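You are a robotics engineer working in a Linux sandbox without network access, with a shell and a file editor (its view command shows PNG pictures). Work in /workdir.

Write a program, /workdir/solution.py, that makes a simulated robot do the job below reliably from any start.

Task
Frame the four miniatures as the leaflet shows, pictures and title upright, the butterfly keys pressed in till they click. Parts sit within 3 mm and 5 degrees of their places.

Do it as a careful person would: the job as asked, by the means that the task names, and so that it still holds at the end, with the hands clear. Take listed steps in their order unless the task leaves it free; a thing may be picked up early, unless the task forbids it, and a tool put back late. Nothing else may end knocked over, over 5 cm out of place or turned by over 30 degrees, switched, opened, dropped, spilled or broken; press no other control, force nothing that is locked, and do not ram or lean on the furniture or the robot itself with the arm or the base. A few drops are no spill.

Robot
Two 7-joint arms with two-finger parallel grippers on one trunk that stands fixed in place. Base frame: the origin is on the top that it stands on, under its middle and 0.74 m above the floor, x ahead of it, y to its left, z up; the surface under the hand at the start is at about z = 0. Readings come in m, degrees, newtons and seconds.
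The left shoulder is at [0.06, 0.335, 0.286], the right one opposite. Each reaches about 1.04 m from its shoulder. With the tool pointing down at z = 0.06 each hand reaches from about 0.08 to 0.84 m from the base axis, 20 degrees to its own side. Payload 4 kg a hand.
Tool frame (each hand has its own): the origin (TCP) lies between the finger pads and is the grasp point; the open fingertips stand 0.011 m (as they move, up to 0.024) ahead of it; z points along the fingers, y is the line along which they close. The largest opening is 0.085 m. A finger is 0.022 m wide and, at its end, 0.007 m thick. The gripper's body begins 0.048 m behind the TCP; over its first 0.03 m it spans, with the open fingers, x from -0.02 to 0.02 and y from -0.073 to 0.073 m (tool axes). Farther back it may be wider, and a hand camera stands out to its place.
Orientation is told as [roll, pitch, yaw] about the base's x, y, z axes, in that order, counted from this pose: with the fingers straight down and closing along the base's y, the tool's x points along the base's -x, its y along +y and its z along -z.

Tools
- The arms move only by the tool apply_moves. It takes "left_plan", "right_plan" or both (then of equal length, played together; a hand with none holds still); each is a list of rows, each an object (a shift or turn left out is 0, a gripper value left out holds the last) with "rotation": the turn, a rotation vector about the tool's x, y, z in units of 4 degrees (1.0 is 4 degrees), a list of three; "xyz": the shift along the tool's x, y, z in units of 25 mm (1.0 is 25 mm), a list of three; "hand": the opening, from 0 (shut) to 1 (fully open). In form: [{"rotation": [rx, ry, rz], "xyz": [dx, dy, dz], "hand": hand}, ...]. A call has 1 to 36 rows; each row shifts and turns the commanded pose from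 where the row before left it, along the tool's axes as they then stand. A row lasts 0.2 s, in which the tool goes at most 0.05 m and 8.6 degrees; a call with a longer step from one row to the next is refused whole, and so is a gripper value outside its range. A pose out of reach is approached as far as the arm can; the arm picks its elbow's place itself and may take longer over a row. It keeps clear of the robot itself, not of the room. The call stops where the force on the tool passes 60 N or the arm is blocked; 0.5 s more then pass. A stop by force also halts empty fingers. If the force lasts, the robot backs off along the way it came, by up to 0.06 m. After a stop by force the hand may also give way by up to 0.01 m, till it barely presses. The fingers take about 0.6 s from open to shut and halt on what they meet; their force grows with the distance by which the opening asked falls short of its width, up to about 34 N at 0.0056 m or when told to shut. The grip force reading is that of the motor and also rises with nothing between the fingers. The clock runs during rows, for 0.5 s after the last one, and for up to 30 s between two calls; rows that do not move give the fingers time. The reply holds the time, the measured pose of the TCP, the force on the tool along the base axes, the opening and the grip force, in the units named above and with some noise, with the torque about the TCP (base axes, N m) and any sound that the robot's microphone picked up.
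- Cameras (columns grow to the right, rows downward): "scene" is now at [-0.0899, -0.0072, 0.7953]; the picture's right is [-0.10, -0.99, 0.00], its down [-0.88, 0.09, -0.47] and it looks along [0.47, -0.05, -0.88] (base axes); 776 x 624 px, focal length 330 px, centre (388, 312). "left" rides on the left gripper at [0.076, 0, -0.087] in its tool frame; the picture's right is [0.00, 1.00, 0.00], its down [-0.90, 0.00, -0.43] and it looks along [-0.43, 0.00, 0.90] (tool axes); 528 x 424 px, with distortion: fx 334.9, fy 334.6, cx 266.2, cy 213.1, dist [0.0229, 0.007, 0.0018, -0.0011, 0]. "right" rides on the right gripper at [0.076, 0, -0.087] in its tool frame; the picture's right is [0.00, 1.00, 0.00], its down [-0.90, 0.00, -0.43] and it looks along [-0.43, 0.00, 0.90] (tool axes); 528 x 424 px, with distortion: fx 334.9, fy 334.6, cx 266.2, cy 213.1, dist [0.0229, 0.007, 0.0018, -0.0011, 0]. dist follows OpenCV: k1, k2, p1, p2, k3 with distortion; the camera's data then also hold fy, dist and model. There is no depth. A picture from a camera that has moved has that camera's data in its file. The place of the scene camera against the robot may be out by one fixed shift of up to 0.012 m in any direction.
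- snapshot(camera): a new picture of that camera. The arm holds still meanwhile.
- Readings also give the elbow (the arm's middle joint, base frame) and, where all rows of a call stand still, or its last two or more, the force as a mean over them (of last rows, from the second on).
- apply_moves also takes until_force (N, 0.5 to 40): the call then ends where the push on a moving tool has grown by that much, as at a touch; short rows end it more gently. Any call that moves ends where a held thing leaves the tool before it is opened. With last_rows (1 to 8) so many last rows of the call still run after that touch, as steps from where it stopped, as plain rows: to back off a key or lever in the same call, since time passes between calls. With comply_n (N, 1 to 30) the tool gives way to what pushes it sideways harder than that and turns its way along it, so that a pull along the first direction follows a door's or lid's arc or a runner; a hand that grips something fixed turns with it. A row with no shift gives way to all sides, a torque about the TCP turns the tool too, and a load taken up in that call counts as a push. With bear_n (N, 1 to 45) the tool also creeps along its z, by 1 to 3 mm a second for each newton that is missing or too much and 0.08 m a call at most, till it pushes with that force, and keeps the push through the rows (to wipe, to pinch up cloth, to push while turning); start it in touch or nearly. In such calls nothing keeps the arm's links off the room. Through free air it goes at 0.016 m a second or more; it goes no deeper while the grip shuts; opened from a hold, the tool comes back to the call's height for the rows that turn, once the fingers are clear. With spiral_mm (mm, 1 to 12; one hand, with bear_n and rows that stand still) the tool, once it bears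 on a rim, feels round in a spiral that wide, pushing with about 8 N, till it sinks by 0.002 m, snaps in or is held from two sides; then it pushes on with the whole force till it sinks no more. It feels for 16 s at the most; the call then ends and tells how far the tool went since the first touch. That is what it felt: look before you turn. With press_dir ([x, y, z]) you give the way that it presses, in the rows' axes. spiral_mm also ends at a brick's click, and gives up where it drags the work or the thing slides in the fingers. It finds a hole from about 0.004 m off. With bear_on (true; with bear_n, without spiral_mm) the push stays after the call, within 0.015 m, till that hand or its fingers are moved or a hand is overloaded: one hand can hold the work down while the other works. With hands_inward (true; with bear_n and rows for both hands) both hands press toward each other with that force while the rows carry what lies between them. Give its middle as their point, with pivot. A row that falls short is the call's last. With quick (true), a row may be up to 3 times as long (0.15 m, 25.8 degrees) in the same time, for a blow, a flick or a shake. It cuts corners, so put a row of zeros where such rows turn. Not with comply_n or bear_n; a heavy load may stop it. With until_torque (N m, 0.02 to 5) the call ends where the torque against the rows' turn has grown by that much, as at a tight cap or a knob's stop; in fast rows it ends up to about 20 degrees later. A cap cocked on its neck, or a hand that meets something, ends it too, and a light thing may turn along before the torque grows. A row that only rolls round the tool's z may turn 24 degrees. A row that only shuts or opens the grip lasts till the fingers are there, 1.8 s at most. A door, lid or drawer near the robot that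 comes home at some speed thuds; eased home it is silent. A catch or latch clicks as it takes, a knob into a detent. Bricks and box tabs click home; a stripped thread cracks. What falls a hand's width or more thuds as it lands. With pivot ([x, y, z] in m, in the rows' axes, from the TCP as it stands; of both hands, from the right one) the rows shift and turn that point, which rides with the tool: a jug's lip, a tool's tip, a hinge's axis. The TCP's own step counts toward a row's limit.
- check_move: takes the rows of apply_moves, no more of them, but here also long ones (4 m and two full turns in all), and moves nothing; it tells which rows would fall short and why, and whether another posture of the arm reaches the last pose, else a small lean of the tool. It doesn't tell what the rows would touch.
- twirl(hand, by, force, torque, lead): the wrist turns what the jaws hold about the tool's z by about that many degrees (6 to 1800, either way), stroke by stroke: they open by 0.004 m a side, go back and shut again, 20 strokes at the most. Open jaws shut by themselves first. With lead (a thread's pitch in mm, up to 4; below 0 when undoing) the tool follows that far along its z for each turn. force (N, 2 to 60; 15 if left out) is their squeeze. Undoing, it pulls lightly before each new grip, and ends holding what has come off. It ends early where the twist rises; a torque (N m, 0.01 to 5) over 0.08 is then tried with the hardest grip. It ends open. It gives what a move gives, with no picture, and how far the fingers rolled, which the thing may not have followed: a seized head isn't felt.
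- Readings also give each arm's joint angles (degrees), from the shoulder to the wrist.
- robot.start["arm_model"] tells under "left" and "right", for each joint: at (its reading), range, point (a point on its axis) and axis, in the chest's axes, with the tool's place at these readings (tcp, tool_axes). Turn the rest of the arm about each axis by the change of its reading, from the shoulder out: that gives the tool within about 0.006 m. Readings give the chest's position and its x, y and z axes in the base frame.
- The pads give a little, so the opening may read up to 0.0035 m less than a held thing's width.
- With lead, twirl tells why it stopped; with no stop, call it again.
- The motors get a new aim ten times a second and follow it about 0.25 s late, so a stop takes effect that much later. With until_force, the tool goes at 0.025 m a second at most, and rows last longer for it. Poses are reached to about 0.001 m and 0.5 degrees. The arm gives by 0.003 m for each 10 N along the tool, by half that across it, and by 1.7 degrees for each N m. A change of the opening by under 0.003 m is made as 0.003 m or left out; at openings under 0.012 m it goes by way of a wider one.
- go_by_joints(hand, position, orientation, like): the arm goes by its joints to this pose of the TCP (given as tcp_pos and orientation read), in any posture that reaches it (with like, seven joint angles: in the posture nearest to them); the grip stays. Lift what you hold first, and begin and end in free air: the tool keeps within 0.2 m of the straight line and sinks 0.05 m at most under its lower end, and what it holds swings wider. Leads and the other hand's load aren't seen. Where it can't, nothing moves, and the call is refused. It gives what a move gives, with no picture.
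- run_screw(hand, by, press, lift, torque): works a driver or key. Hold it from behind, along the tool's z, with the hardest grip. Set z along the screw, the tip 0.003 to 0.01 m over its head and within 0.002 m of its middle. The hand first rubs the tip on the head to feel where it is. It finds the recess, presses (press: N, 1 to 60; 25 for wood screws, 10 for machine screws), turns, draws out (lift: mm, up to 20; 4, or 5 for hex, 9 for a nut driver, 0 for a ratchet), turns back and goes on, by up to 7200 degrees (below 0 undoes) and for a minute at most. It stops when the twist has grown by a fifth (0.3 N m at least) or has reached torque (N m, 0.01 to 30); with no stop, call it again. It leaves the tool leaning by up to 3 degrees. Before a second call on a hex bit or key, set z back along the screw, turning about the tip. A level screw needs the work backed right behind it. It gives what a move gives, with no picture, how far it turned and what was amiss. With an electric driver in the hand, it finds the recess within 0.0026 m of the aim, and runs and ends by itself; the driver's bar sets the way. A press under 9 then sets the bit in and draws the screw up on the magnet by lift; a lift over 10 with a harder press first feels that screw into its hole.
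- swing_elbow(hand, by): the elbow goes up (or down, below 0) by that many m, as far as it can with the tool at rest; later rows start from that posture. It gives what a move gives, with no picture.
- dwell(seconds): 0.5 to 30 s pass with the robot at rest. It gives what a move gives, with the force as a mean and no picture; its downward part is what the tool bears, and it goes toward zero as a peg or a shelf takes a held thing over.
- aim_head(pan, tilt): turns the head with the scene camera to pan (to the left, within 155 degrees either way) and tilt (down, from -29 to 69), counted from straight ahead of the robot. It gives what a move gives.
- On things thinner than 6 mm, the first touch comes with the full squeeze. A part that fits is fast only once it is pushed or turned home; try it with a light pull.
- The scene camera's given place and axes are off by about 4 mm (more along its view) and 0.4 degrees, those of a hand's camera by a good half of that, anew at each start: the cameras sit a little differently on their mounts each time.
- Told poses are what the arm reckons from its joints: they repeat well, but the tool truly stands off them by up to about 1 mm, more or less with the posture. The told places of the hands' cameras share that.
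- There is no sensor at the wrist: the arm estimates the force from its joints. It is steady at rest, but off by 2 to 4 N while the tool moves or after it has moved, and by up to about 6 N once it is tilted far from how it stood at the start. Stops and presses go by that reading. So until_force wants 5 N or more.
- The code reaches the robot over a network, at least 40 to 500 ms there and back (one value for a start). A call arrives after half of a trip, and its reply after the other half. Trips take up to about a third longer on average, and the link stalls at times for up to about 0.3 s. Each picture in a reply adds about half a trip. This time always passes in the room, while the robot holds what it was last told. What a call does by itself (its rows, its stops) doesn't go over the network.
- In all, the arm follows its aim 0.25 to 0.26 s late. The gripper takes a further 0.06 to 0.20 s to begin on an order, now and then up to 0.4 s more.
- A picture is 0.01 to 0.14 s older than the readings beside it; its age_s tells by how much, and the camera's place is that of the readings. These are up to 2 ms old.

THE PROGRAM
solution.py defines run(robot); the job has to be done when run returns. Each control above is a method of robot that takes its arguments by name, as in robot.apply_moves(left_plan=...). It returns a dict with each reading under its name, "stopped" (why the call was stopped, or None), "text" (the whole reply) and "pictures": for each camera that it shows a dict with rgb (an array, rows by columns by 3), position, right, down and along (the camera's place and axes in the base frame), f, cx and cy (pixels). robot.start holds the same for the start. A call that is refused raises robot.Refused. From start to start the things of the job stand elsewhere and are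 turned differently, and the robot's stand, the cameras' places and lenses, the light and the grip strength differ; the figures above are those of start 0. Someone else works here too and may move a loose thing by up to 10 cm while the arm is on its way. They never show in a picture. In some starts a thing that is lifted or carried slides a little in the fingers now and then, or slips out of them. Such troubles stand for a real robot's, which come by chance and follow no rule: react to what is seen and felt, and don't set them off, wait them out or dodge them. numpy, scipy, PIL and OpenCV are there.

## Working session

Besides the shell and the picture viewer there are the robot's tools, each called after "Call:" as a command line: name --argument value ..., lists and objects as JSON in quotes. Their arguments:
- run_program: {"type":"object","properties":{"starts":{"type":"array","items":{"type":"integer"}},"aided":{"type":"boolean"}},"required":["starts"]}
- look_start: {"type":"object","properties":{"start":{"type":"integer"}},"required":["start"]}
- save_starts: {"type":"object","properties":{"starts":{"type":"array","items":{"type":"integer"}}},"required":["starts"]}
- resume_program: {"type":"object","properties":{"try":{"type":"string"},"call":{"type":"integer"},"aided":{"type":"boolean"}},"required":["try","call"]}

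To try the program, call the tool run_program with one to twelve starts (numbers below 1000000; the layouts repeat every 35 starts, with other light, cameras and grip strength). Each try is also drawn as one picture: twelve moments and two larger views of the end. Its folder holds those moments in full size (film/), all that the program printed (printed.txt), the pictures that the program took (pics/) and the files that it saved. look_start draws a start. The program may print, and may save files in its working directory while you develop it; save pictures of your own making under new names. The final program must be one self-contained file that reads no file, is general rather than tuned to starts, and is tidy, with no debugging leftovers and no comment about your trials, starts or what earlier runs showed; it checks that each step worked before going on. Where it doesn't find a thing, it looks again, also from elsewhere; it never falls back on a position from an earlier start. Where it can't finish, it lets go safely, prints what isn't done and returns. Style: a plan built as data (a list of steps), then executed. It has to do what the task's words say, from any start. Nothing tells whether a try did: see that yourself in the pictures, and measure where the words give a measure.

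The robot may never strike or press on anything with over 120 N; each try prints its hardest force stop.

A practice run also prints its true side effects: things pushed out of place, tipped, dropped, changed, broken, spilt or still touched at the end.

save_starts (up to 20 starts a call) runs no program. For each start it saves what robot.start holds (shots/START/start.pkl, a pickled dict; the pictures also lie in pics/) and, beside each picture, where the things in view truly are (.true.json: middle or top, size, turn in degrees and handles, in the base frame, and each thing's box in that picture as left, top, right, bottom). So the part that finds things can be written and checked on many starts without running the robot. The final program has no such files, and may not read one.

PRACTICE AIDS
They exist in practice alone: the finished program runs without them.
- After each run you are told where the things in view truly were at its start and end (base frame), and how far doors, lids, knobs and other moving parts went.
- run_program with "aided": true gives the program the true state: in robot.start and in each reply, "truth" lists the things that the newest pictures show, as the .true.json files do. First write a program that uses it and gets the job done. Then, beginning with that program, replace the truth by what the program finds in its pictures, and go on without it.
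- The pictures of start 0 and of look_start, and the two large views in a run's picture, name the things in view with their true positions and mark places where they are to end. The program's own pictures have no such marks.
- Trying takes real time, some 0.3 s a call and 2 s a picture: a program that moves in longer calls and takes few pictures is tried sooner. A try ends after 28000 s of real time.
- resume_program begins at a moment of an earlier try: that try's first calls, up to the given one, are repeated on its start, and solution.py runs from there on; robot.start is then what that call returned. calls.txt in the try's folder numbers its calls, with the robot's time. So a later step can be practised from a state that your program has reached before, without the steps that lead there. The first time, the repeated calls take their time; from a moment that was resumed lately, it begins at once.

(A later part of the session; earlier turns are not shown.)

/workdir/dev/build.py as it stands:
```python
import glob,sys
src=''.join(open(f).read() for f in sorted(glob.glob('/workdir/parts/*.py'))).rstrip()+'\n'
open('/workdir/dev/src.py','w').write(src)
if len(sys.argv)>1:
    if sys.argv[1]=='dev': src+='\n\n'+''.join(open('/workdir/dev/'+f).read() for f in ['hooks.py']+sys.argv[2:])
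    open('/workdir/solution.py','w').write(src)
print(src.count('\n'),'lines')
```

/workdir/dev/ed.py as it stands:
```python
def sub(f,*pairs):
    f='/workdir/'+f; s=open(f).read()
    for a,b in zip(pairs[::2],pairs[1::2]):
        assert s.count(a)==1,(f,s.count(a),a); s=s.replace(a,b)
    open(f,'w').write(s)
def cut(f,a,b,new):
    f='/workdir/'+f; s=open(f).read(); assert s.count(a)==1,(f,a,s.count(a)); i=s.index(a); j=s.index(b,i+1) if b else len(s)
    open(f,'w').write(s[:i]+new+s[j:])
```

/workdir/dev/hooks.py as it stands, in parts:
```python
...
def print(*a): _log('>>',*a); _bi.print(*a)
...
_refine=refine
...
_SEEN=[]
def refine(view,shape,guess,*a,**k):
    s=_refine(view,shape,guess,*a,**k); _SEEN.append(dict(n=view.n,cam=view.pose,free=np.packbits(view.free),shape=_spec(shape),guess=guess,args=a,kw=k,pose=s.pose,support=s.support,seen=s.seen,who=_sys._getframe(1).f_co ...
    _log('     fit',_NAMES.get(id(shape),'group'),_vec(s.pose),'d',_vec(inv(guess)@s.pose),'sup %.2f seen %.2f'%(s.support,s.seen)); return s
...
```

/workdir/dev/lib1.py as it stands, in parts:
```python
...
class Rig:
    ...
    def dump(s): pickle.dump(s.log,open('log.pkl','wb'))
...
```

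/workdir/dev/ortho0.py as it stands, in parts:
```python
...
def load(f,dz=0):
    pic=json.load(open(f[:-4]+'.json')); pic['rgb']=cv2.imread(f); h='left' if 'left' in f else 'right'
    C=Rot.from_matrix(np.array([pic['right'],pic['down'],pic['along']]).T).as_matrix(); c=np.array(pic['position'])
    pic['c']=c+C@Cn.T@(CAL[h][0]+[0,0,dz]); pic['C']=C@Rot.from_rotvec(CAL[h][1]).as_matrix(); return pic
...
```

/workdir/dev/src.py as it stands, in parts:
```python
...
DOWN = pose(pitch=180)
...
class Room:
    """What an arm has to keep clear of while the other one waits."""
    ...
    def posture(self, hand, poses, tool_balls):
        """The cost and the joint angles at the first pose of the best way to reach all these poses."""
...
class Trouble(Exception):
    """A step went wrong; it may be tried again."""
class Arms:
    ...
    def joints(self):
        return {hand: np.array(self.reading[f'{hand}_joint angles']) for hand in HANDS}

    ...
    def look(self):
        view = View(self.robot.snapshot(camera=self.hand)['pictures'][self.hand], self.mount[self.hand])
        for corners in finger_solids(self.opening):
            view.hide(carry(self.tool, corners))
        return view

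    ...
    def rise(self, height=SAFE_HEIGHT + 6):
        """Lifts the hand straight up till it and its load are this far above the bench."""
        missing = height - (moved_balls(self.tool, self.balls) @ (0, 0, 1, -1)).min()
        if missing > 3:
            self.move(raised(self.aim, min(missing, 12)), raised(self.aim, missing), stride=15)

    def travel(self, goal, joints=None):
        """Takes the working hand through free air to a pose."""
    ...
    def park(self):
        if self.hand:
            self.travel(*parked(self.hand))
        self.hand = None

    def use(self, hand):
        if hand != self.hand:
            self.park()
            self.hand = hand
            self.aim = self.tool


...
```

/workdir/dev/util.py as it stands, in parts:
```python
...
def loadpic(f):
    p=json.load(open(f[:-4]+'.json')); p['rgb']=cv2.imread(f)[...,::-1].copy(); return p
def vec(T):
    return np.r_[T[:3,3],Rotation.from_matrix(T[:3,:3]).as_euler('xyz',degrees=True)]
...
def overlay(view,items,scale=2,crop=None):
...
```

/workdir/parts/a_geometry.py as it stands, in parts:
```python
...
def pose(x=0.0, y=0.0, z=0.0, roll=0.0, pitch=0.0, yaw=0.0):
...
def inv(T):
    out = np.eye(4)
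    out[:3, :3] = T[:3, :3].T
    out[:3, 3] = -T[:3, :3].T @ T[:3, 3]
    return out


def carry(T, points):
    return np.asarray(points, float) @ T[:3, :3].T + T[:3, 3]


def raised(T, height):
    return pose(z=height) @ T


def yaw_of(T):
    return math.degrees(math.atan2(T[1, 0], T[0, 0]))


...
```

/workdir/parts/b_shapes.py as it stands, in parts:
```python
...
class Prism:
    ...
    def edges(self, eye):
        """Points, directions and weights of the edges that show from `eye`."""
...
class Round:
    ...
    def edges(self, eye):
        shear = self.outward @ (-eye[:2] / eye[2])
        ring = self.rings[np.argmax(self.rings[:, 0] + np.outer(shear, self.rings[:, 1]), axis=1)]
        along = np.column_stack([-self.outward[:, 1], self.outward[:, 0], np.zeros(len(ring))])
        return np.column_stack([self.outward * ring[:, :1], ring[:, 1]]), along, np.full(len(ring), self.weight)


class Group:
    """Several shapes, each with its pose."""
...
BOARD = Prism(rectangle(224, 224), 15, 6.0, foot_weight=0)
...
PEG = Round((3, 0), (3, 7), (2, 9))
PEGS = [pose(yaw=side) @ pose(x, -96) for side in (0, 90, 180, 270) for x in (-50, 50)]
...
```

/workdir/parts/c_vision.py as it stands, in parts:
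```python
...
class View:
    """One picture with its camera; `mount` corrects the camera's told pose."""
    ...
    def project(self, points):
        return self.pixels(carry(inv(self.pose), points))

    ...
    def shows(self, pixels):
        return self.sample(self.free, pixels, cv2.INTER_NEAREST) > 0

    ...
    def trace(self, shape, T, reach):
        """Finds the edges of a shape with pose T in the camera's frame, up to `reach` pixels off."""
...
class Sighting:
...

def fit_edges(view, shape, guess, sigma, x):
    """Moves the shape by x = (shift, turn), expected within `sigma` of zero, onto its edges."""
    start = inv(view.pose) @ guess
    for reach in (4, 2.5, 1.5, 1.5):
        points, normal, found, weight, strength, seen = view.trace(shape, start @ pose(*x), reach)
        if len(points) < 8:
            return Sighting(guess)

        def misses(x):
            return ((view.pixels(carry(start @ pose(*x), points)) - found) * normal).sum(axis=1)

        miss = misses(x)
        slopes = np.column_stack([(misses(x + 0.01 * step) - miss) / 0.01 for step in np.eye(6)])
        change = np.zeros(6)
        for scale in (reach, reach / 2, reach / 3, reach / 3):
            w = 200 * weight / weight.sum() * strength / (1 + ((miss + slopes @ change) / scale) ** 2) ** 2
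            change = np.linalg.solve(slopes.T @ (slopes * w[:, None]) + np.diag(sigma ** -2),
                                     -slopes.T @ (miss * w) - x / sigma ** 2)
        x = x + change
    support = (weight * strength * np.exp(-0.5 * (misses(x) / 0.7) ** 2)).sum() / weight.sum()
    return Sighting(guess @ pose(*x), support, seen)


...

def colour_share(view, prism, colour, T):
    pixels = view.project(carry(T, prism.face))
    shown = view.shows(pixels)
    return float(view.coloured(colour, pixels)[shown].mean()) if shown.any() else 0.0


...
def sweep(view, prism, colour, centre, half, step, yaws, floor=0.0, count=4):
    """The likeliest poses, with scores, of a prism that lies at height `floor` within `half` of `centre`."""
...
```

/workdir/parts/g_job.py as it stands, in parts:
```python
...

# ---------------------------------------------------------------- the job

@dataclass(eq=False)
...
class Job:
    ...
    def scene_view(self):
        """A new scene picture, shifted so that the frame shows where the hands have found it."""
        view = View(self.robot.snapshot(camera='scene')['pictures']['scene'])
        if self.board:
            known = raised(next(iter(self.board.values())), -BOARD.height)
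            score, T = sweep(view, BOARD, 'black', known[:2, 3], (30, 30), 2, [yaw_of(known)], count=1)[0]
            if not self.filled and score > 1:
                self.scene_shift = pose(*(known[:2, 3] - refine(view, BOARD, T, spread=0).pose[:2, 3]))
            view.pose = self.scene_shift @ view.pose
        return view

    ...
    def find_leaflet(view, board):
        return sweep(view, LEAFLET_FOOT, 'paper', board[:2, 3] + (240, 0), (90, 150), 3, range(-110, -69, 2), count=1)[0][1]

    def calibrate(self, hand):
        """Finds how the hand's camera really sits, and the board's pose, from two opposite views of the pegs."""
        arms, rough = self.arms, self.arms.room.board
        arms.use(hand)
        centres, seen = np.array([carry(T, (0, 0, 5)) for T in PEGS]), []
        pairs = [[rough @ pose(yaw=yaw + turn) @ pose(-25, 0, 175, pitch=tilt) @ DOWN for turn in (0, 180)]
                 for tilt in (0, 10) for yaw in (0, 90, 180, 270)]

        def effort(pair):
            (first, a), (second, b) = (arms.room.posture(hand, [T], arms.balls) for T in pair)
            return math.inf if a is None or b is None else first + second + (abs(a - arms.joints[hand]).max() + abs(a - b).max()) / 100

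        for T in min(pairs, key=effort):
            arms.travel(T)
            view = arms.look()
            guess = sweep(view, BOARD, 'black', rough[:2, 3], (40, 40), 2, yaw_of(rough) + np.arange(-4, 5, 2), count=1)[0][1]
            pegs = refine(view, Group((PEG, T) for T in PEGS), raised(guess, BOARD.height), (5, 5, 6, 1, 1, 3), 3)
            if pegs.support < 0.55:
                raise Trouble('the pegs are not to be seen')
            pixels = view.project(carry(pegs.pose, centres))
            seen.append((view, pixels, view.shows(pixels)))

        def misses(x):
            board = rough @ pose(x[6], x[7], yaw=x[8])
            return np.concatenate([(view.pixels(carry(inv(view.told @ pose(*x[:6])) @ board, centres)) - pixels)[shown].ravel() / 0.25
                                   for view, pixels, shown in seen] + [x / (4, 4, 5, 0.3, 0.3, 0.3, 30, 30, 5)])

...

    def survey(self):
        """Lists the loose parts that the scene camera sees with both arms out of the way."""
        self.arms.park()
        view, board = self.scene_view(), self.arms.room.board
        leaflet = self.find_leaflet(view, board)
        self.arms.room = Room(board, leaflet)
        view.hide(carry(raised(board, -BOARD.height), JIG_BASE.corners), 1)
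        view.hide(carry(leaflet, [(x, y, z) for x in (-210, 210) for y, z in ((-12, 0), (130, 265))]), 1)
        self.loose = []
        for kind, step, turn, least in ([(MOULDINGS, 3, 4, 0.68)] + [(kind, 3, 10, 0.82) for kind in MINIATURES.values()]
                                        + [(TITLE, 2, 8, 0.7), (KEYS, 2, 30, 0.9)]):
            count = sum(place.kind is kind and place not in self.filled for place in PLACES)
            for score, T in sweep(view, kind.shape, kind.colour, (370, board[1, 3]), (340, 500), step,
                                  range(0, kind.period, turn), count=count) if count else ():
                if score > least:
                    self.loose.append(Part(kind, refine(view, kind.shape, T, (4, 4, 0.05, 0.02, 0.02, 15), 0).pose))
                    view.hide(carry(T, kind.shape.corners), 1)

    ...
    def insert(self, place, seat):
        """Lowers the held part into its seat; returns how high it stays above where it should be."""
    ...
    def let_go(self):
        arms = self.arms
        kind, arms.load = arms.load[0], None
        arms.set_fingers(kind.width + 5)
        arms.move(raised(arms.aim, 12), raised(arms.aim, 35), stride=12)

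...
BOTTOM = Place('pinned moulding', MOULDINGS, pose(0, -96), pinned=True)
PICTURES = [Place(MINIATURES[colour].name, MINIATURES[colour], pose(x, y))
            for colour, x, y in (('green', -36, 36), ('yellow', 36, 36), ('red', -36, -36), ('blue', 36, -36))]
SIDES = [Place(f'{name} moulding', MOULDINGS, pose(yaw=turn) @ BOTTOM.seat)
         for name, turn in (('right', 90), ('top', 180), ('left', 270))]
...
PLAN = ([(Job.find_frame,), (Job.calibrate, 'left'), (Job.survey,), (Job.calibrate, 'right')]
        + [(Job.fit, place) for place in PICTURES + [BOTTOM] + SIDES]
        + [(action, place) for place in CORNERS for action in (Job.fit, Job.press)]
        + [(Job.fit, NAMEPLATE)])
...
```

```bash
cd /workdir && head -8 runs/007_start0/calls.txt; grep -n "^16[0-9] " runs/007_start0/log.txt | cut -c1-220; cat runs/007_start0/printed.txt | head -30; grep -c . runs/008_start1/log.txt; tail -22 runs/008_start1/log.txt | cut -c1-200; ls runs/008_start1/pics runs/00[2-6]*/pics | head -80 | tr '\n' ' '
```

```text
1 0.2 s snapshot
2 9.0 s go_by_joints
3 17.1 s go_by_joints
4 20.8 s go_by_joints
5 23.8 s go_by_joints
6 24.1 s snapshot
7 33.9 s go_by_joints
8 34.1 s snapshot
241:160 apply r {'until_force': 8.0} t 347.6 [353.0, 27.2, 46.2] [0.3, -0.2, -180.0] F [1.2, -0.6, 0.1] w 32.0 33.6 [32, 44, -28, 102, 30, 42, -76] stopped in row 6 (right hand): the force on the tool changed by as much 
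243:161 apply r {'until_force': 20} t 349.4 [353.0, 27.2, 46.2] [0.2, -0.1, 180.0] F [-0.4, 0.1, -0.6] w 32.0 33.8 [33, 44, -28, 102, 29, 42, -76] stopped in row 4 (right hand): the force on the tool changed by as much a
244:162 apply r  t 350.9 [353.0, 27.2, 46.1] [0.2, 0.0, 179.9] F [-1.7, 0.3, -0.7] w 37.3 0.1 [33, 44, -28, 102, 29, 42, -76]  
245:163 apply r  t 352.3 [352.8, 26.9, 81.6] [0.2, 0.0, 179.9] F [0.4, 0.7, -0.9] w 37.3 0.1 [31, 41, -30, 100, 27, 46, -74]  
246:164 apply r  t 353.8 [369.3, 27.4, 174.7] [-0.1, -0.3, 179.5] F [-0.1, 1.0, -2.5] w 85.1 0.0 [27, 34, -35, 92, 21, 61, -68]  
247:165 snapshot right
green miniature height 1.13
green miniature off [-0.19 -0.37  1.76] 0.96
yellow miniature height 0.99
yellow miniature off [-0.76  0.07  1.4 ] 0.95
red miniature height -0.14
red miniature off [-0.21  0.38 -0.35] 0.92
blue miniature height 0.38
blue miniature off [-0.17  0.2  -0.04] 0.95
pinned moulding height 0.17
pinned moulding off [0.59 0.03 3.52] 0.84
right moulding height 0.2
right moulding off [ 0.54 -0.11  0.88] 0.83
top moulding height 0.49
top moulding off [0.67 0.17 0.08] 0.93
left moulding height 0.9
CRASH Traceback (most recent call last):
  File "solution.py", line 1138, in run
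    try: _run(rec)
         ~~~~^^^^^
  File "solution.py", line 1098, in run
    action(job, *arguments)
    ~~~~~~^^^^^^^^^^^^^^^^^
  File "solution.py", line 1061, in fit
    seat = self.find_seat(view, place).pose @ turn
           ~~~~~~~~~~~~~~^^^^^^^^^^^^^
  File "solution.py", line 1008, in find_seat
    return refine(view, marks, self.board[self.arms.hand] @ place.seat, (3, 3, 0.7, 0.15, 0.15, 1))
  File "solution.py", line 1133, in refine
    s=_refine(view,shape,guess,*a,**k); _SEEN.append((len(_LOG)-1,view,shape,guess,s))
  File "solution.py", line 314, in refine
33
9 go_by l  t 35.5 [496.3, 393.5, 288.3] [-0.1, -4.2, 125.7] F [0.5, -0.1, -0.5] w 85.2 0.0 [-7, 21, -1, 85, 4, 77, 59]  
10 go_by l  t 39.2 [193.5, 696.6, 370.4] [-0.1, 0.0, -110.0] F [0.8, 0.0, -0.8] w 85.2 0.1 [-68, 10, 3, 83, 0, 86, 1]  
11 snapshot scene
     fit BOARD [342.32, -65.96, 0.0, 0.0, 0.0, -90.19] d [0.87, 1.46, 0.0, 0.0, 0.0, 0.01] sup 0.89 seen 1.00
     fit MOULDING [457.8, 310.52, -0.0, -0.0, 0.0, 1.14] d [0.8, 0.61, -0.0, -0.0, 0.0, 1.14] sup 0.93 seen 1.00
     fit MOULDING [308.79, 237.3, -0.0, -0.0, 0.0, 0.44] d [-1.21, -0.61, -0.0, -0.0, 0.0, 0.44] sup 0.93 seen 1.00
     fit MOULDING [311.73, -381.41, -0.0, 0.0, 0.0, 2.31] d [1.63, -1.43, -0.0, 0.0, 0.0, -1.69] sup 0.96 seen 1.00
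     fit MOULDING [291.38, -454.76, -0.0, 0.0, 0.0, 4.29] d [-0.6, 0.38, -0.0, 0.0, 0.0, 0.29] sup 0.85 seen 1.00
     fit MINIATURE [364.01, 129.58, 0.0, 0.0, -0.0, 7.47] d [-0.04, -0.32, 0.0, 0.0, -0.0, -2.53] sup 0.94 seen 1.00
     fit MINIATURE [287.51, -280.59, 0.0, -0.0, -0.0, 30.77] d [-1.04, 1.18, 0.0, -0.0, -0.0, 0.77] sup 0.98 seen 1.00
     fit MINIATURE [519.6, -172.54, -0.0, 0.0, -0.0, 81.4] d [0.47, 0.49, -0.0, 0.0, -0.0, 1.4] sup 0.88 seen 1.00
     fit MINIATURE [476.93, 188.7, -0.0, -0.0, 0.0, 50.99] d [-1.62, 0.04, -0.0, -0.0, 0.0, 0.99] sup 0.91 seen 1.00
     fit PLATE [419.1, -286.78, -0.0, 0.0, -0.0, 121.34] d [2.45, -0.38, -0.0, 0.0, -0.0, 1.34] sup 0.92 seen 1.00
     fit KEY [291.35, 146.69, -0.0, 0.0, -0.0, 2.77] d [-0.65, -0.23, -0.0, 0.0, -0.0, 2.77] sup 0.98 seen 1.00
     fit KEY [529.83, 63.81, -0.0, 0.0, -0.0, 69.45] d [0.9, 0.17, -0.0, 0.0, -0.0, -20.55] sup 1.00 seen 1.00
12 go_by r  t 46.2 [445.3, -449.4, 287.6] [4.6, -1.0, 143.0] F [-0.3, 0.4, 0.6] w 85.2 0.2 [-14, 16, 0, 91, 4, 75, -24]  
13 go_by r  t 48.9 [369.7, -71.0, 189.8] [0.1, -0.2, 179.8] F [-0.8, -0.1, 0.6] w 85.2 0.0 [10, 26, -41, 103, 20, 58, -60]  
14 snapshot right
     fit group [349.52, -68.95, 14.53, -0.07, -0.35, -89.5] d [-2.13, -3.35, -0.47, -0.07, -0.35, 0.7] sup 0.43 seen 1.00
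>> not done: the pegs are not to be seen
15 go_by r  t 51.7 [450.1, -451.1, 287.9] [4.1, -0.8, 143.4] F [-1.5, 0.4, 0.3] w 85.2 0.1 [-14, 17, 1, 90, 3, 75, -23]  
16 go_by r  t 54.8 [193.0, -696.6, 370.0] [-0.1, -0.1, 110.2] F [-0.5, 0.7, 0.0] w 85.2 0.1 [-68, 10, 2, 83, 0, 86, 1]  
runs/002_start1/pics: 000_left.json 000_left.png 000_right.json 000_right.png 000_scene.json 000_scene.png  runs/003_start0/pics: 000_left.json 000_left.png 000_right.json 000_right.png 000_scene.json 000_scene.png 004_right.json 004_right.png  runs/004_start0/pics: 000_left.json 000_left.png 000_right.json 000_right.png 000_scene.json 000_scene.png 003_right.json 003_right.png 006_right.json 006_right.png 008_right.json 008_right.png 010_right.json 010_right.png 013_right.json 013_right.png 015_right.json 015_right.png 017_right.json 017_right.png 020_right.json 020_right.png 022_right.json 022_right.png 026_right.json 026_right.png 028_right.json 028_right.png 030_right.json 030_right.png 033_right.json 033_right.png 035_right.json 035_right.png 038_right.json 038_right.png 041_right.json 041_right.png 043_right.json 043_right.png 046_right.json 046_right.png 048_right.json 048_right.png 051_right.json 051_right.png 055_left.json 055_left.png 057_left.json 057_left.png 059_left.json 059_left.png 062_left.json 062_left.png 065_left.json 065_left.png  runs/005_start0/pics: 000_left.json 000_left.png 000_right.json 
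```

```bash
cd /workdir && cat > /tmp/e1.py <<'EOF'
import sys; sys.path.insert(0,'/workdir/dev')
from ed import *
cut('parts/c_vision.py','def fit_edges(','def colour_share(','''def fit_edges(views, shape, guess, sigma, x):
    """Moves the shape by x = (shift, turn), expected within `sigma` of zero, onto its edges."""
    starts = [inv(view.pose) @ guess for view in views]
    for reach in (4, 2.5, 1.5, 1.5):
        traces = [view.trace(shape, start @ pose(*x), reach) for view, start in zip(views, starts)]
        weight, strength = (np.concatenate([trace[i] for trace in traces]) for i in (3, 4))
        if len(weight) < 8:
            return Sighting(guess)

        def misses(x):
            return np.concatenate([((view.pixels(carry(start @ pose(*x), points)) - found) * normal).sum(axis=1)
                                   for view, start, (points, normal, found, *_) in zip(views, starts, traces)])

        miss = misses(x)
        slopes = np.column_stack([(misses(x + 0.01 * step) - miss) / 0.01 for step in np.eye(6)])
        change = np.zeros(6)
        for scale in (reach, reach / 2, reach / 3, reach / 3):
            w = 200 * weight / weight.sum() * strength / (1 + ((miss + slopes @ change) / scale) ** 2) ** 2
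            change = np.linalg.solve(slopes.T @ (slopes * w[:, None]) + np.diag(sigma ** -2),
                                     -slopes.T @ (miss * w) - x / sigma ** 2)
        x = x + change
    support = (weight * strength * np.exp(-0.5 * (misses(x) / 0.7) ** 2)).sum() / weight.sum()
    return Sighting(guess @ pose(*x), support, np.mean([trace[5] for trace in traces]))


LYING = (20, 20, 0.05, 0.02, 0.02, 20)


def refine(views, shape, guess, sigma=LYING, spread=2.0, heights=(0,)):
    """The best edge fit that is found from the guess and from rings of starts round it."""
    ring = [(0, 0)] + [(spread * math.cos(a), spread * math.sin(a)) for a in np.radians(range(0, 360, 60)) if spread]
    fits = [fit_edges(views, shape, guess, np.array(sigma, float), np.array([x, y, z, 0, 0, 0.0]))
            for x, y in ring for z in heights]
    return max(fits, key=lambda sighting: sighting.support)


''')
import re
s=open('/workdir/parts/g_job.py').read()
s=s.replace('refine(view, ','refine([view], ')
open('/workdir/parts/g_job.py','w').write(s)
cut('parts/g_job.py','    def calibrate(','    def survey(','''    def calibrate(self, hand):
        """Finds how the hand's camera really sits, and the board's pose, from two opposite views of the pegs."""
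        arms, rough = self.arms, self.arms.room.board
        arms.use(hand)
        pairs = [[rough @ pose(yaw=yaw + turn) @ pose(-25, 0, 175, pitch=tilt) @ DOWN for turn in (0, 180)]
                 for tilt in (0, 10) for yaw in (0, 90, 180, 270)]

        def effort(pair):
            (first, a), (second, b) = (arms.room.posture(hand, [T], arms.balls) for T in pair)
            return math.inf if a is None or b is None else first + second + (abs(a - arms.joints[hand]).max() + abs(a - b).max()) / 100

        views = []
        for T in min(pairs, key=effort):
            arms.travel(T)
            views.append(arms.look())
        arms.mount[hand], self.board[hand] = solve_mount(views, rough)
        arms.room = Room(self.board[hand], arms.room.leaflet)

''')
sub('parts/g_job.py','''# ---------------------------------------------------------------- the job
''','''def solve_mount(views, rough):
    """A hand camera's error of mounting and the board's pose, from pictures of the pegs."""
    centres, pixels = np.array([carry(T, (0, 0, 5)) for T in PEGS]), []
    for view in views:
        guess = sweep(view, BOARD, 'black', rough[:2, 3], (40, 40), 2, yaw_of(rough) + np.arange(-4, 5, 2), count=1)[0][1]
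        pegs = refine([view], Group((PEG, T) for T in PEGS), raised(guess, BOARD.height), (6, 6, 8, 1, 1, 3), 3, (0, -5, 5))
        if pegs.support < 0.55:
            raise Trouble('the pegs are not to be seen')
        pixels.append(view.project(carry(pegs.pose, centres)))

    def misses(x):
        board = rough @ pose(x[6], x[7], yaw=x[8])
        return np.concatenate([(view.pixels(carry(inv(view.told @ pose(*x[:6])) @ board, centres)) - at)[view.shows(at)].ravel() / 0.25
                               for view, at in zip(views, pixels)] + [x / (4, 4, 5, 0.3, 0.3, 0.3, 30, 30, 5)])

    x = least_squares(misses, np.zeros(9)).x
    return pose(*x[:6]), rough @ pose(x[6], x[7], yaw=x[8])


# ---------------------------------------------------------------- the job
''')
sub('dev/hooks.py',"def refine(view,shape,guess,*a,**k):\n    s=_refine(view,shape,guess,*a,**k);","def refine(views,shape,guess,*a,**k):\n    view=views[-1]; s=_refine(views,shape,guess,*a,**k);")
EOF
python3 /tmp/e1.py && python3 dev/build.py && cat > /tmp/t5.py <<'EOF'
import sys; sys.path.insert(0,'/workdir/dev')
from util import *
import base64
r='/workdir/runs/008_start1/pics/'
f=sorted(glob.glob(r+'*right.png'))[-1]; print(f)
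v=View(loadpic(f)); rough=pose(345,-70,15,yaw=-90)
guess = sweep(v, BOARD, 'black', rough[:2, 3], (40, 40), 2, yaw_of(rough) + np.arange(-4, 5, 2), count=1)[0][1]
t=time.time()
p=refine([v], Group((PEG, T) for T in PEGS), raised(guess, BOARD.height), (6, 6, 8, 1, 1, 3), 3, (0, -5, 5)); print(vec(guess),vec(p.pose),p.support,time.time()-t)
r='/workdir/runs/007_start0/pics/'
st={'mount':{},'board':{}}
for h,fs in (('left',('009','012')),('right',('020','023'))):
    m,b=solve_mount([View(loadpic(r+f'{n}_{h}.png')) for n in fs],rough); print(h,vec(m),vec(b)); st['mount'][h]=m; st['board'][h]=b
pickle.dump(st,open('/tmp/st007.pkl','wb'))
EOF
python3 /tmp/t5.py
```

```text
1128 lines
/workdir/runs/008_start1/pics/020_right.png
[353. -72.   0.   0.   0. -90.] [349.97 -70.36  12.01  -0.97  -1.18 -90.09] 0.4477532430228642 0.09496450424194336
left [ 0.6  -1.81  3.19 -0.07 -0.13 -0.07] [344.27 -69.79  15.     0.     0.   -89.94]
right [1.55 0.64 5.68 0.07 0.06 0.01] [343.92 -68.2   15.     0.     0.   -90.34]
```

```bash
cd /workdir && cat > /tmp/t6.py <<'EOF'
import sys; sys.path.insert(0,'/workdir/dev')
from util import *
r='/workdir/runs/008_start1/pics/'
f=sorted(glob.glob(r+'*right.png'))[-1]; print(f)
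v=View(loadpic(f)); rough=pose(345,-70,15,yaw=-90)
guess = sweep(v, BOARD, 'black', rough[:2, 3], (40, 40), 2, yaw_of(rough) + np.arange(-4, 5, 2), count=1)[0][1]
G=Group((PEG, T) for T in PEGS)
p=refine([v], G, raised(guess, BOARD.height), (6, 6, 8, 1, 1, 3), 3, (0, -5, 5))
for z in (-10,-5,0,5,10):
  for x in (-8,-4,0,4,8):
    print(z,x,[ (round(q.support,2)) for y in (-8,-4,0,4,8) for q in [fit_edges([v],G,raised(guess,15),np.array((6,6,8,1,1,3.)),np.array([x,y,z,0,0,0.]))]])
cv2.imwrite('/tmp/m.png',overlay(v,[(G,p.pose,(0,0,255)),(BOARD,guess,(255,255,0))],3))
EOF
python3 /tmp/t6.py
```

```text
/workdir/runs/008_start1/pics/020_right.png
-10 -8 [np.float64(0.16), np.float64(0.14), np.float64(0.11), np.float64(0.13), np.float64(0.07)]
-10 -4 [np.float64(0.71), np.float64(0.35), np.float64(0.17), np.float64(0.11), np.float64(0.06)]
-10 0 [np.float64(0.93), np.float64(0.5), np.float64(0.19), np.float64(0.12), np.float64(0.1)]
-10 4 [np.float64(0.34), np.float64(0.18), np.float64(0.19), np.float64(0.1), np.float64(0.07)]
-10 8 [np.float64(0.22), np.float64(0.16), np.float64(0.15), np.float64(0.17), np.float64(0.15)]
-5 -8 [np.float64(0.26), np.float64(0.28), np.float64(0.11), np.float64(0.17), np.float64(0.17)]
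-5 -4 [np.float64(0.92), np.float64(0.37), np.float64(0.27), np.float64(0.11), np.float64(0.11)]
-5 0 [np.float64(0.93), np.float64(0.92), np.float64(0.35), np.float64(0.13), np.float64(0.09)]
-5 4 [np.float64(0.35), np.float64(0.27), np.float64(0.22), np.float64(0.1), np.float64(0.1)]
-5 8 [np.float64(0.27), np.float64(0.13), np.float64(0.13), np.float64(0.18), np.float64(0.16)]
0 -8 [np.float64(0.28), np.float64(0.29), np.float64(0.2), np.float64(0.2), np.float64(0.17)]
0 -4 [np.float64(0.51), np.float64(0.35), np.float64(0.29), np.float64(0.14), np.float64(0.13)]
0 0 [np.float64(0.61), np.float64(0.93), np.float64(0.34), np.float64(0.15), np.float64(0.12)]
0 4 [np.float64(0.37), np.float64(0.3), np.float64(0.23), np.float64(0.16), np.float64(0.17)]
0 8 [np.float64(0.27), np.float64(0.24), np.float64(0.15), np.float64(0.18), np.float64(0.18)]
5 -8 [np.float64(0.28), np.float64(0.3), np.float64(0.25), np.float64(0.23), np.float64(0.19)]
5 -4 [np.float64(0.35), np.float64(0.36), np.float64(0.32), np.float64(0.24), np.float64(0.21)]
5 0 [np.float64(0.47), np.float64(0.28), np.float64(0.37), np.float64(0.23), np.float64(0.14)]
5 4 [np.float64(0.37), np.float64(0.41), np.float64(0.31), np.float64(0.26), np.float64(0.24)]
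5 8 [np.float64(0.24), np.float64(0.28), np.float64(0.19), np.float64(0.22), np.float64(0.19)]
10 -8 [np.float64(0.26), np.float64(0.33), np.float64(0.26), np.float64(0.22), np.float64(0.2)]
10 -4 [np.float64(0.38), np.float64(0.32), np.float64(0.29), np.float64(0.26), np.float64(0.26)]
10 0 [np.float64(0.32), np.float64(0.3), np.float64(0.29), np.float64(0.26), np.float64(0.24)]
10 4 [np.float64(0.37), np.float64(0.4), np.float64(0.34), np.float64(0.25), np.float64(0.27)]
10 8 [np.float64(0.3), np.float64(0.28), np.float64(0.29), np.float64(0.29), np.float64(0.27)]
```

View /tmp/m.png

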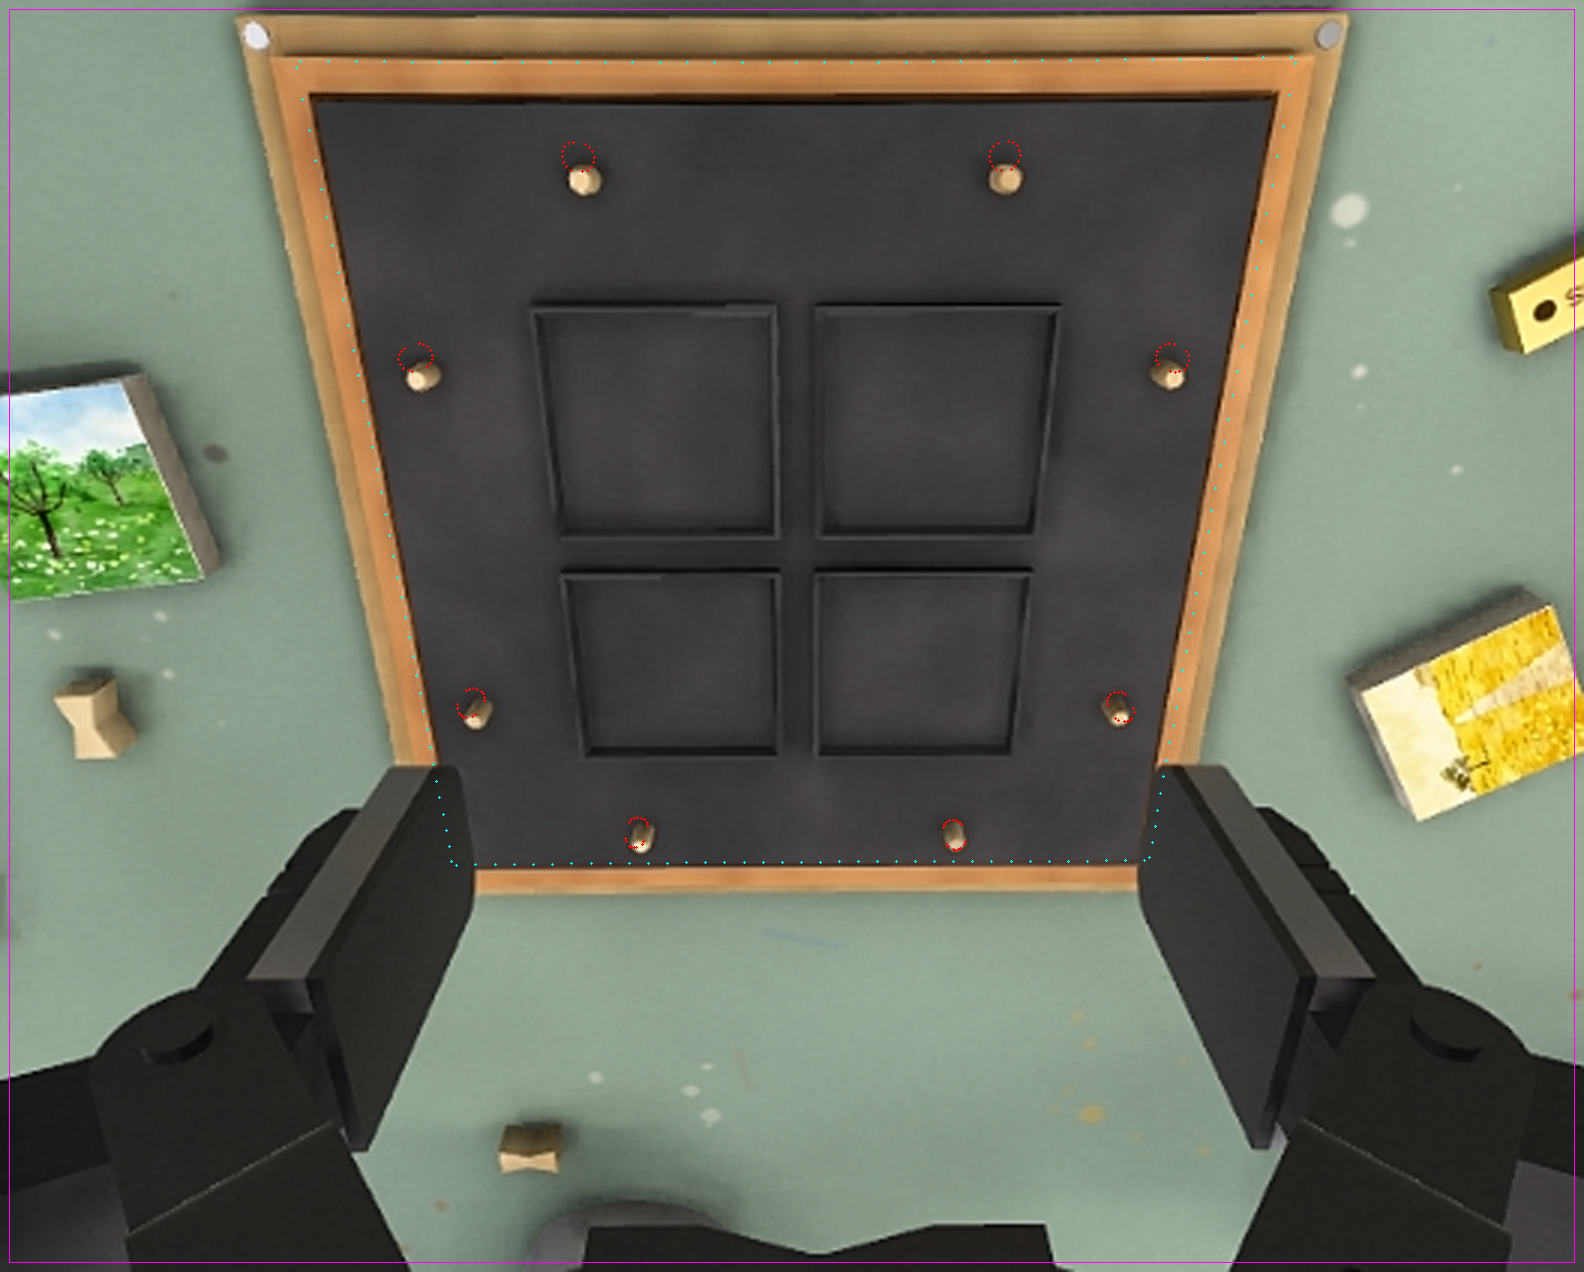

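```bash
cd /workdir && cat > /tmp/e2.py <<'EOF'
import sys; sys.path.insert(0,'/workdir/dev')
from ed import *
cut('parts/c_vision.py','def refine(','def colour_share(','''def refine(views, shape, guess, sigma=LYING, rings=(2,), heights=(0,)):
    """The best edge fit that is found from the guess and from rings of starts round it."""
    shifts = [(0, 0)] + [(radius * math.cos(a), radius * math.sin(a)) for radius in rings
                         for a in np.linspace(0, 2 * math.pi, max(6, round(1.5 * radius)), endpoint=False)]
    fits = [fit_edges(views, shape, guess, np.array(sigma, float), np.array([x, y, z, 0, 0, 0.0]))
            for x, y in shifts for z in heights]
    return max(fits, key=lambda sighting: sighting.support)


''')
s=open('/workdir/parts/g_job.py').read()
s=s.replace('spread=0','rings=()').replace('(6, 6, 8, 1, 1, 3), 3, (0, -5, 5))','(6, 6, 8, 1, 1, 3),\n                      (4, 8), (0, -6, 6))').replace('0.02, 15), 0)','0.02, 15), ())')
open('/workdir/parts/g_job.py','w').write(s)
import pickle,base64
st=pickle.load(open('/tmp/st007.pkl','rb'))
open('/workdir/dev/res007.py','w').write('''
_ST=%r
def _run(robot):
    job=Job(robot); a=job.arms
    a.mount={h:np.array(v) for h,v in _ST['mount'].items()}; job.board={h:np.array(v) for h,v in _ST['board'].items()}
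    a.room=Room(job.board['right'],pose(585,-54,yaw=-90)); a.hand='right'; a.aim=a.tool; job.scene_shift=pose()
    job.filled=PICTURES+[BOTTOM]+SIDES
    for action,*args in PLAN[12:]:
        for k in range(2):
            try: action(job,*args); break
            except Trouble as t:
                print('trouble',t)
                if a.load: job.let_go()
                a.rise(); job.loose=[]
    a.park()
'''%{k:{h:m.tolist() for h,m in v.items()} for k,v in st.items()})
EOF
python3 /tmp/e2.py && python3 dev/build.py dev res007.py && grep -n "leaflet" -A3 shots/0/pics/000_scene.true.json | head; grep -n "fit LEAF\|fit BOARD" runs/007_start0/log.txt | head -3; python3 - <<'EOF'
import sys; sys.path.insert(0,'/workdir/dev')
from util import *
v=View(loadpic('/workdir/runs/007_start0/pics/016_scene.png')); print(vec(Job.find_leaflet(v,pose(345,-70,15,yaw=-90))))
EOF
```

```text
1192 lines
1:{"time_s": 0.0, "things": [{"name": "green miniature painting", "centre": [0.5, 0.204, 0.006], "size": [0.056, 0.056, 0.012], "yaw": 154.0, "tilt": 0, "foot_top_z": [0.0, 0.012], "box": [279, 262, 306, 285]}, {"name": "yellow miniature painting", "centre": [0.542, -0.34, 0.006], "size": [0.056, 0.056, 0.012], "yaw": -61.0, "tilt": 0, "foot_top_z": [0.0, 0.012], "box": [459, 236, 486, 258]}, {"name": "red miniature painting", "centre": [0.27, -0.239, 0.006], "size": [0.056, 0.056, 0.012], "yaw": -54.0, "tilt": 0, "foot_top_z": [0.0, 0.012], "box": [444, 316, 474, 345]}, {"name": "blue miniature painting", "centre": [0.451, 0.112, 0.006], "size": [0.056, 0.056, 0.012], "yaw": -3.0, "tilt": 0, "foot_top_z": [0.0, 0.012], "box": [314, 275, 335, 295]}, {"name": "pinned moulding", "centre": [0.285, -0.487, 0.016], "size": [0.224, 0.032, 0.031], "yaw": -1.0, "tilt": 0, "foot_top_z": [0.0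, 0.031], "box": [532, 279, 563, 343]}, {"name": "moulding", "centre": [0.298, 0.22, 0.011], "size": [0.224, 0.032, 0.022], "yaw": -19.0, "tilt": 0, "foot_top_z": [0.0, 0.022], "box": [265, 300, 305, 379]}, {"name": "moulding", "centre": [0.435, -0.419, 0.011], "size": [0.224, 0.032, 0.022], "yaw": -3.0, "tilt": 0, "foot_top_z": [0.0, 0.022], "box": [496, 241, 524, 308]}, {"name": "moulding", "centre": [0.243, 0.35, 0.011], "size": [0.224, 0.032, 0.022], "yaw": 165.0, "tilt": 0, "foot_top_z": [0.0, 0.022], "box": [207, 320, 249, 403]}, {"name": "title plate", "centre": [0.431, -0.284, 0.005], "size": [0.076, 0.018, 0.009], "yaw": 77.0, "tilt": 0, "foot_top_z": [0.0, 0.009], "box": [449, 274, 476, 284]}, {"name": "butterfly key", "centre": [0.158, -0.1, 0.007], "size": [0.024, 0.024, 0.013], "yaw": 141.0, "tilt": 0, "foot_top_z": [0.0, 0.013], "box": [409, 371, 416, 382]}, {"name": "butterfly key", "centre": [0.516, 0.008, 0.007], "size": [0.024, 0.024, 0.013], "yaw": -53.0, "tilt": 0, "foot_top_z": [0.0, 0.013], "box": [357, 259, 362, 267]}, {"name": "butterfly key", "centre": [0.091, 0.067, 0.007], "size": [0.024, 0.024, 0.013], "yaw": 67.0, "tilt": 0, "foot_top_z": [0.0, 0.013], "box": [341, 407, 352, 416]}, {"name": "butterfly key", "centre": [0.234, 0.103, 0.007], "size": [0.024, 0.024, 0.013], "yaw": 133.0, "tilt": 0, "foot_top_z": [0.0, 0.013], "box": [327, 351, 332, 360]}, {"name": "leaflet", "centre": [0.672, -0.054, 0.133], "size": [0.42, 0.193, 0.265], "yaw": -90.0, "tilt": 0, "foot_top_z": [0.0, 0.265], "box": [289, 131, 451, 252]}, {"name": "frame back", "centre": [0.345, -0.07, 0.015], "size": [0.224, 0.224, 0.018], "yaw": -90.0, "tilt": 0, "foot_top_z": [0.006, 0.024], "box": [349, 273, 440, 354]}, {"name": "shut pencil case", "centre": [0.365, 0.485, 0.017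], "size": [0.08, 0.21, 0.033], "yaw": -82.0, "tilt": 0, "foot_top_z": [0.0, 0.033], "box": [162, 284, 202, 364]}]}
2:     fit BOARD [326.01, -60.85, -0.0, -0.0, 0.0, -89.91] d [0.85, 0.01, -0.0, -0.0, 0.0, 0.09] sup 0.95 seen 1.00
15:     fit BOARD [325.99, -60.86, -0.0, -0.0, 0.0, -89.9] d [-0.96, -0.33, -0.0, -0.0, 0.0, 0.05] sup 0.95 seen 1.00
[570. -46.   0.   0.   0. -90.]
```

Call:
resume_program --try "007_start0" --call 164 --aided true

```text
start 0: the program ran to its end; ended at 613 s after 127 calls; force stops 0; side effects: none; picture: runs/009_start0/film.png
truly, at the start (base frame, m): green miniature painting middle [0.5, 0.204, 0.006], turned 154.0 degrees; yellow miniature painting middle [0.542, -0.34, 0.006], turned -61.0 degrees; red miniature painting middle [0.27, -0.239, 0.006], turned -54.0 degrees; blue miniature painting middle [0.451, 0.112, 0.006], turned -3.0 degrees; pinned moulding middle [0.285, -0.487, 0.016], turned -1.0 degrees; moulding middle [0.298, 0.22, 0.011], turned -19.0 degrees; moulding middle [0.435, -0.419, 0.011], turned -3.0 degrees; moulding middle [0.243, 0.35, 0.011], turned 165.0 degrees; title plate middle [0.431, -0.284, 0.005], turned 77.0 degrees; butterfly key middle [0.158, -0.1, 0.007], turned 141.0 degrees; butterfly key middle [0.516, 0.008, 0.007], turned -53.0 degrees; butterfly key middle [0.091, 0.067, 0.007], turned 67.0 degrees; butterfly key middle [0.234, 0.103, 0.007], turned 133.0 degrees; leaflet middle [0.672, -0.054, 0.133], turned -90.0 degrees; frame back middle [0.345, -0.07, 0.015], turned -90.0 degrees; shut pencil case middle [0.365, 0.485, 0.017], turned -82.0 degrees
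truly, at the end (base frame, m): green miniature painting middle [0.38, -0.034, 0.021], turned -90.0 degrees; yellow miniature painting middle [0.381, -0.106, 0.021], turned -90.0 degrees; red miniature painting middle [0.308, -0.035, 0.021], turned -90.0 degrees; blue miniature painting middle [0.308, -0.107, 0.021], turned -90.0 degrees; pinned moulding middle [0.248, -0.071, 0.031], turned -90.0 degrees; moulding middle [0.344, -0.167, 0.026], turned 0.0 degrees; moulding middle [0.44, -0.071, 0.026], turned 90.0 degrees; moulding middle [0.345, 0.025, 0.026], turned 180.0 degrees; title plate middle [0.248, -0.07, 0.042], turned -90.0 degrees; butterfly key middle [0.44, -0.167, 0.034], turned -179.0 degrees; butterfly key middle [0.44, 0.025, 0.034], turned -92.0 degrees; butterfly key middle [0.249, 0.026, 0.034], turned 0.0 degrees; butterfly key middle [0.248, -0.167, 0.034], turned 90.0 degrees; sketchbook middle [0.355, -0.625, 0.009], turned -95.0 degrees; shut pencil case middle [0.365, 0.485, 0.017], turned -82.0 degrees
m two sides; the commanded pose is now the measured one
top left key off [0.73 1.95 3.7 ] 0.97
press 6 2.51 
heard: snap
stopped in row 8 (left hand): the force on the tool changed by as much as was asked; 's line, as far along as the tool got
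press 12 1.81 
stopped in row 4 (left hand): the force on the tool changed by as much as was asked; 's line, as far along as the tool got
press 20 1.71 
stopped in row 5 (left hand): the force on the tool changed by as much as was asked; 's line, as far along as the tool got
press 30 1.81 
stopped in row 6 (left hand): the force on the tool changed by as much as was asked; 's line, as far along as the tool got
press 40 1.11 
bottom left key height 6.29
e first touch: [0.0014, -0.0017, -0.0056]
chest position: [-0.0002, -0.0, 0.2859]
chest axes: [[1.0, 0.0, 0.0], [0.0, 1.0, 0.0], [0.0, 0.0, 1.0]]
head pan, tilt: [-5.9, 62.1]
stopped in row 3 (right hand): it sank and bears again, or is held from two sides; the commanded pose is now the measured one
bottom left key off [ 0.73 -1.89  3.82] 0.98
press 6 4.07 
stopped in row 7 (right hand): the force on the tool changed by as much as was asked; 's line, as far along as the tool got
press 12 3.17 
heard: snap
stopped in row 4 (right hand): the force on the tool changed by as much as was asked; 's line, as far along as the tool got
press 20 3.17 
stopped in row 5 (right hand): the force on the tool changed by as much as was asked; 's line, as far along as the tool got
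press 30 2.87 
stopped in row 6 (right hand): the force on the tool changed by as much as was asked; 's line, as far along as the tool got
press 40 2.87 
stopped in row 7 (right hand): the force on the tool changed by as much as was asked; 's line, as far along as the tool got
bottom right key height 0.14
bottom right key off [-0.04 -0.27  3.78] 0.98
press 6 2.53 
stopped in row 8 (left hand): the force on the tool changed by as much as was asked; 's line, as far along as the tool got
press 12 1.33 
heard: snap
stopped in row 5 (left hand): the force on the tool changed by as much as was asked; 's line, as far along as the tool got
press 20 1.33 
stopped in row 6 (left hand): the force on the tool changed by as much as was asked; 's line, as far along as the tool got
press 30 1.33 
stopped in row 6 (left hand): the force on the tool changed by as much as was asked; 's line, as far along as the tool got
press 40 0.73 
title plate height 0.65
title plate off [ 0.52 -0.55  1.26] 0.96
calls 127 sim 612.8 real 359
```

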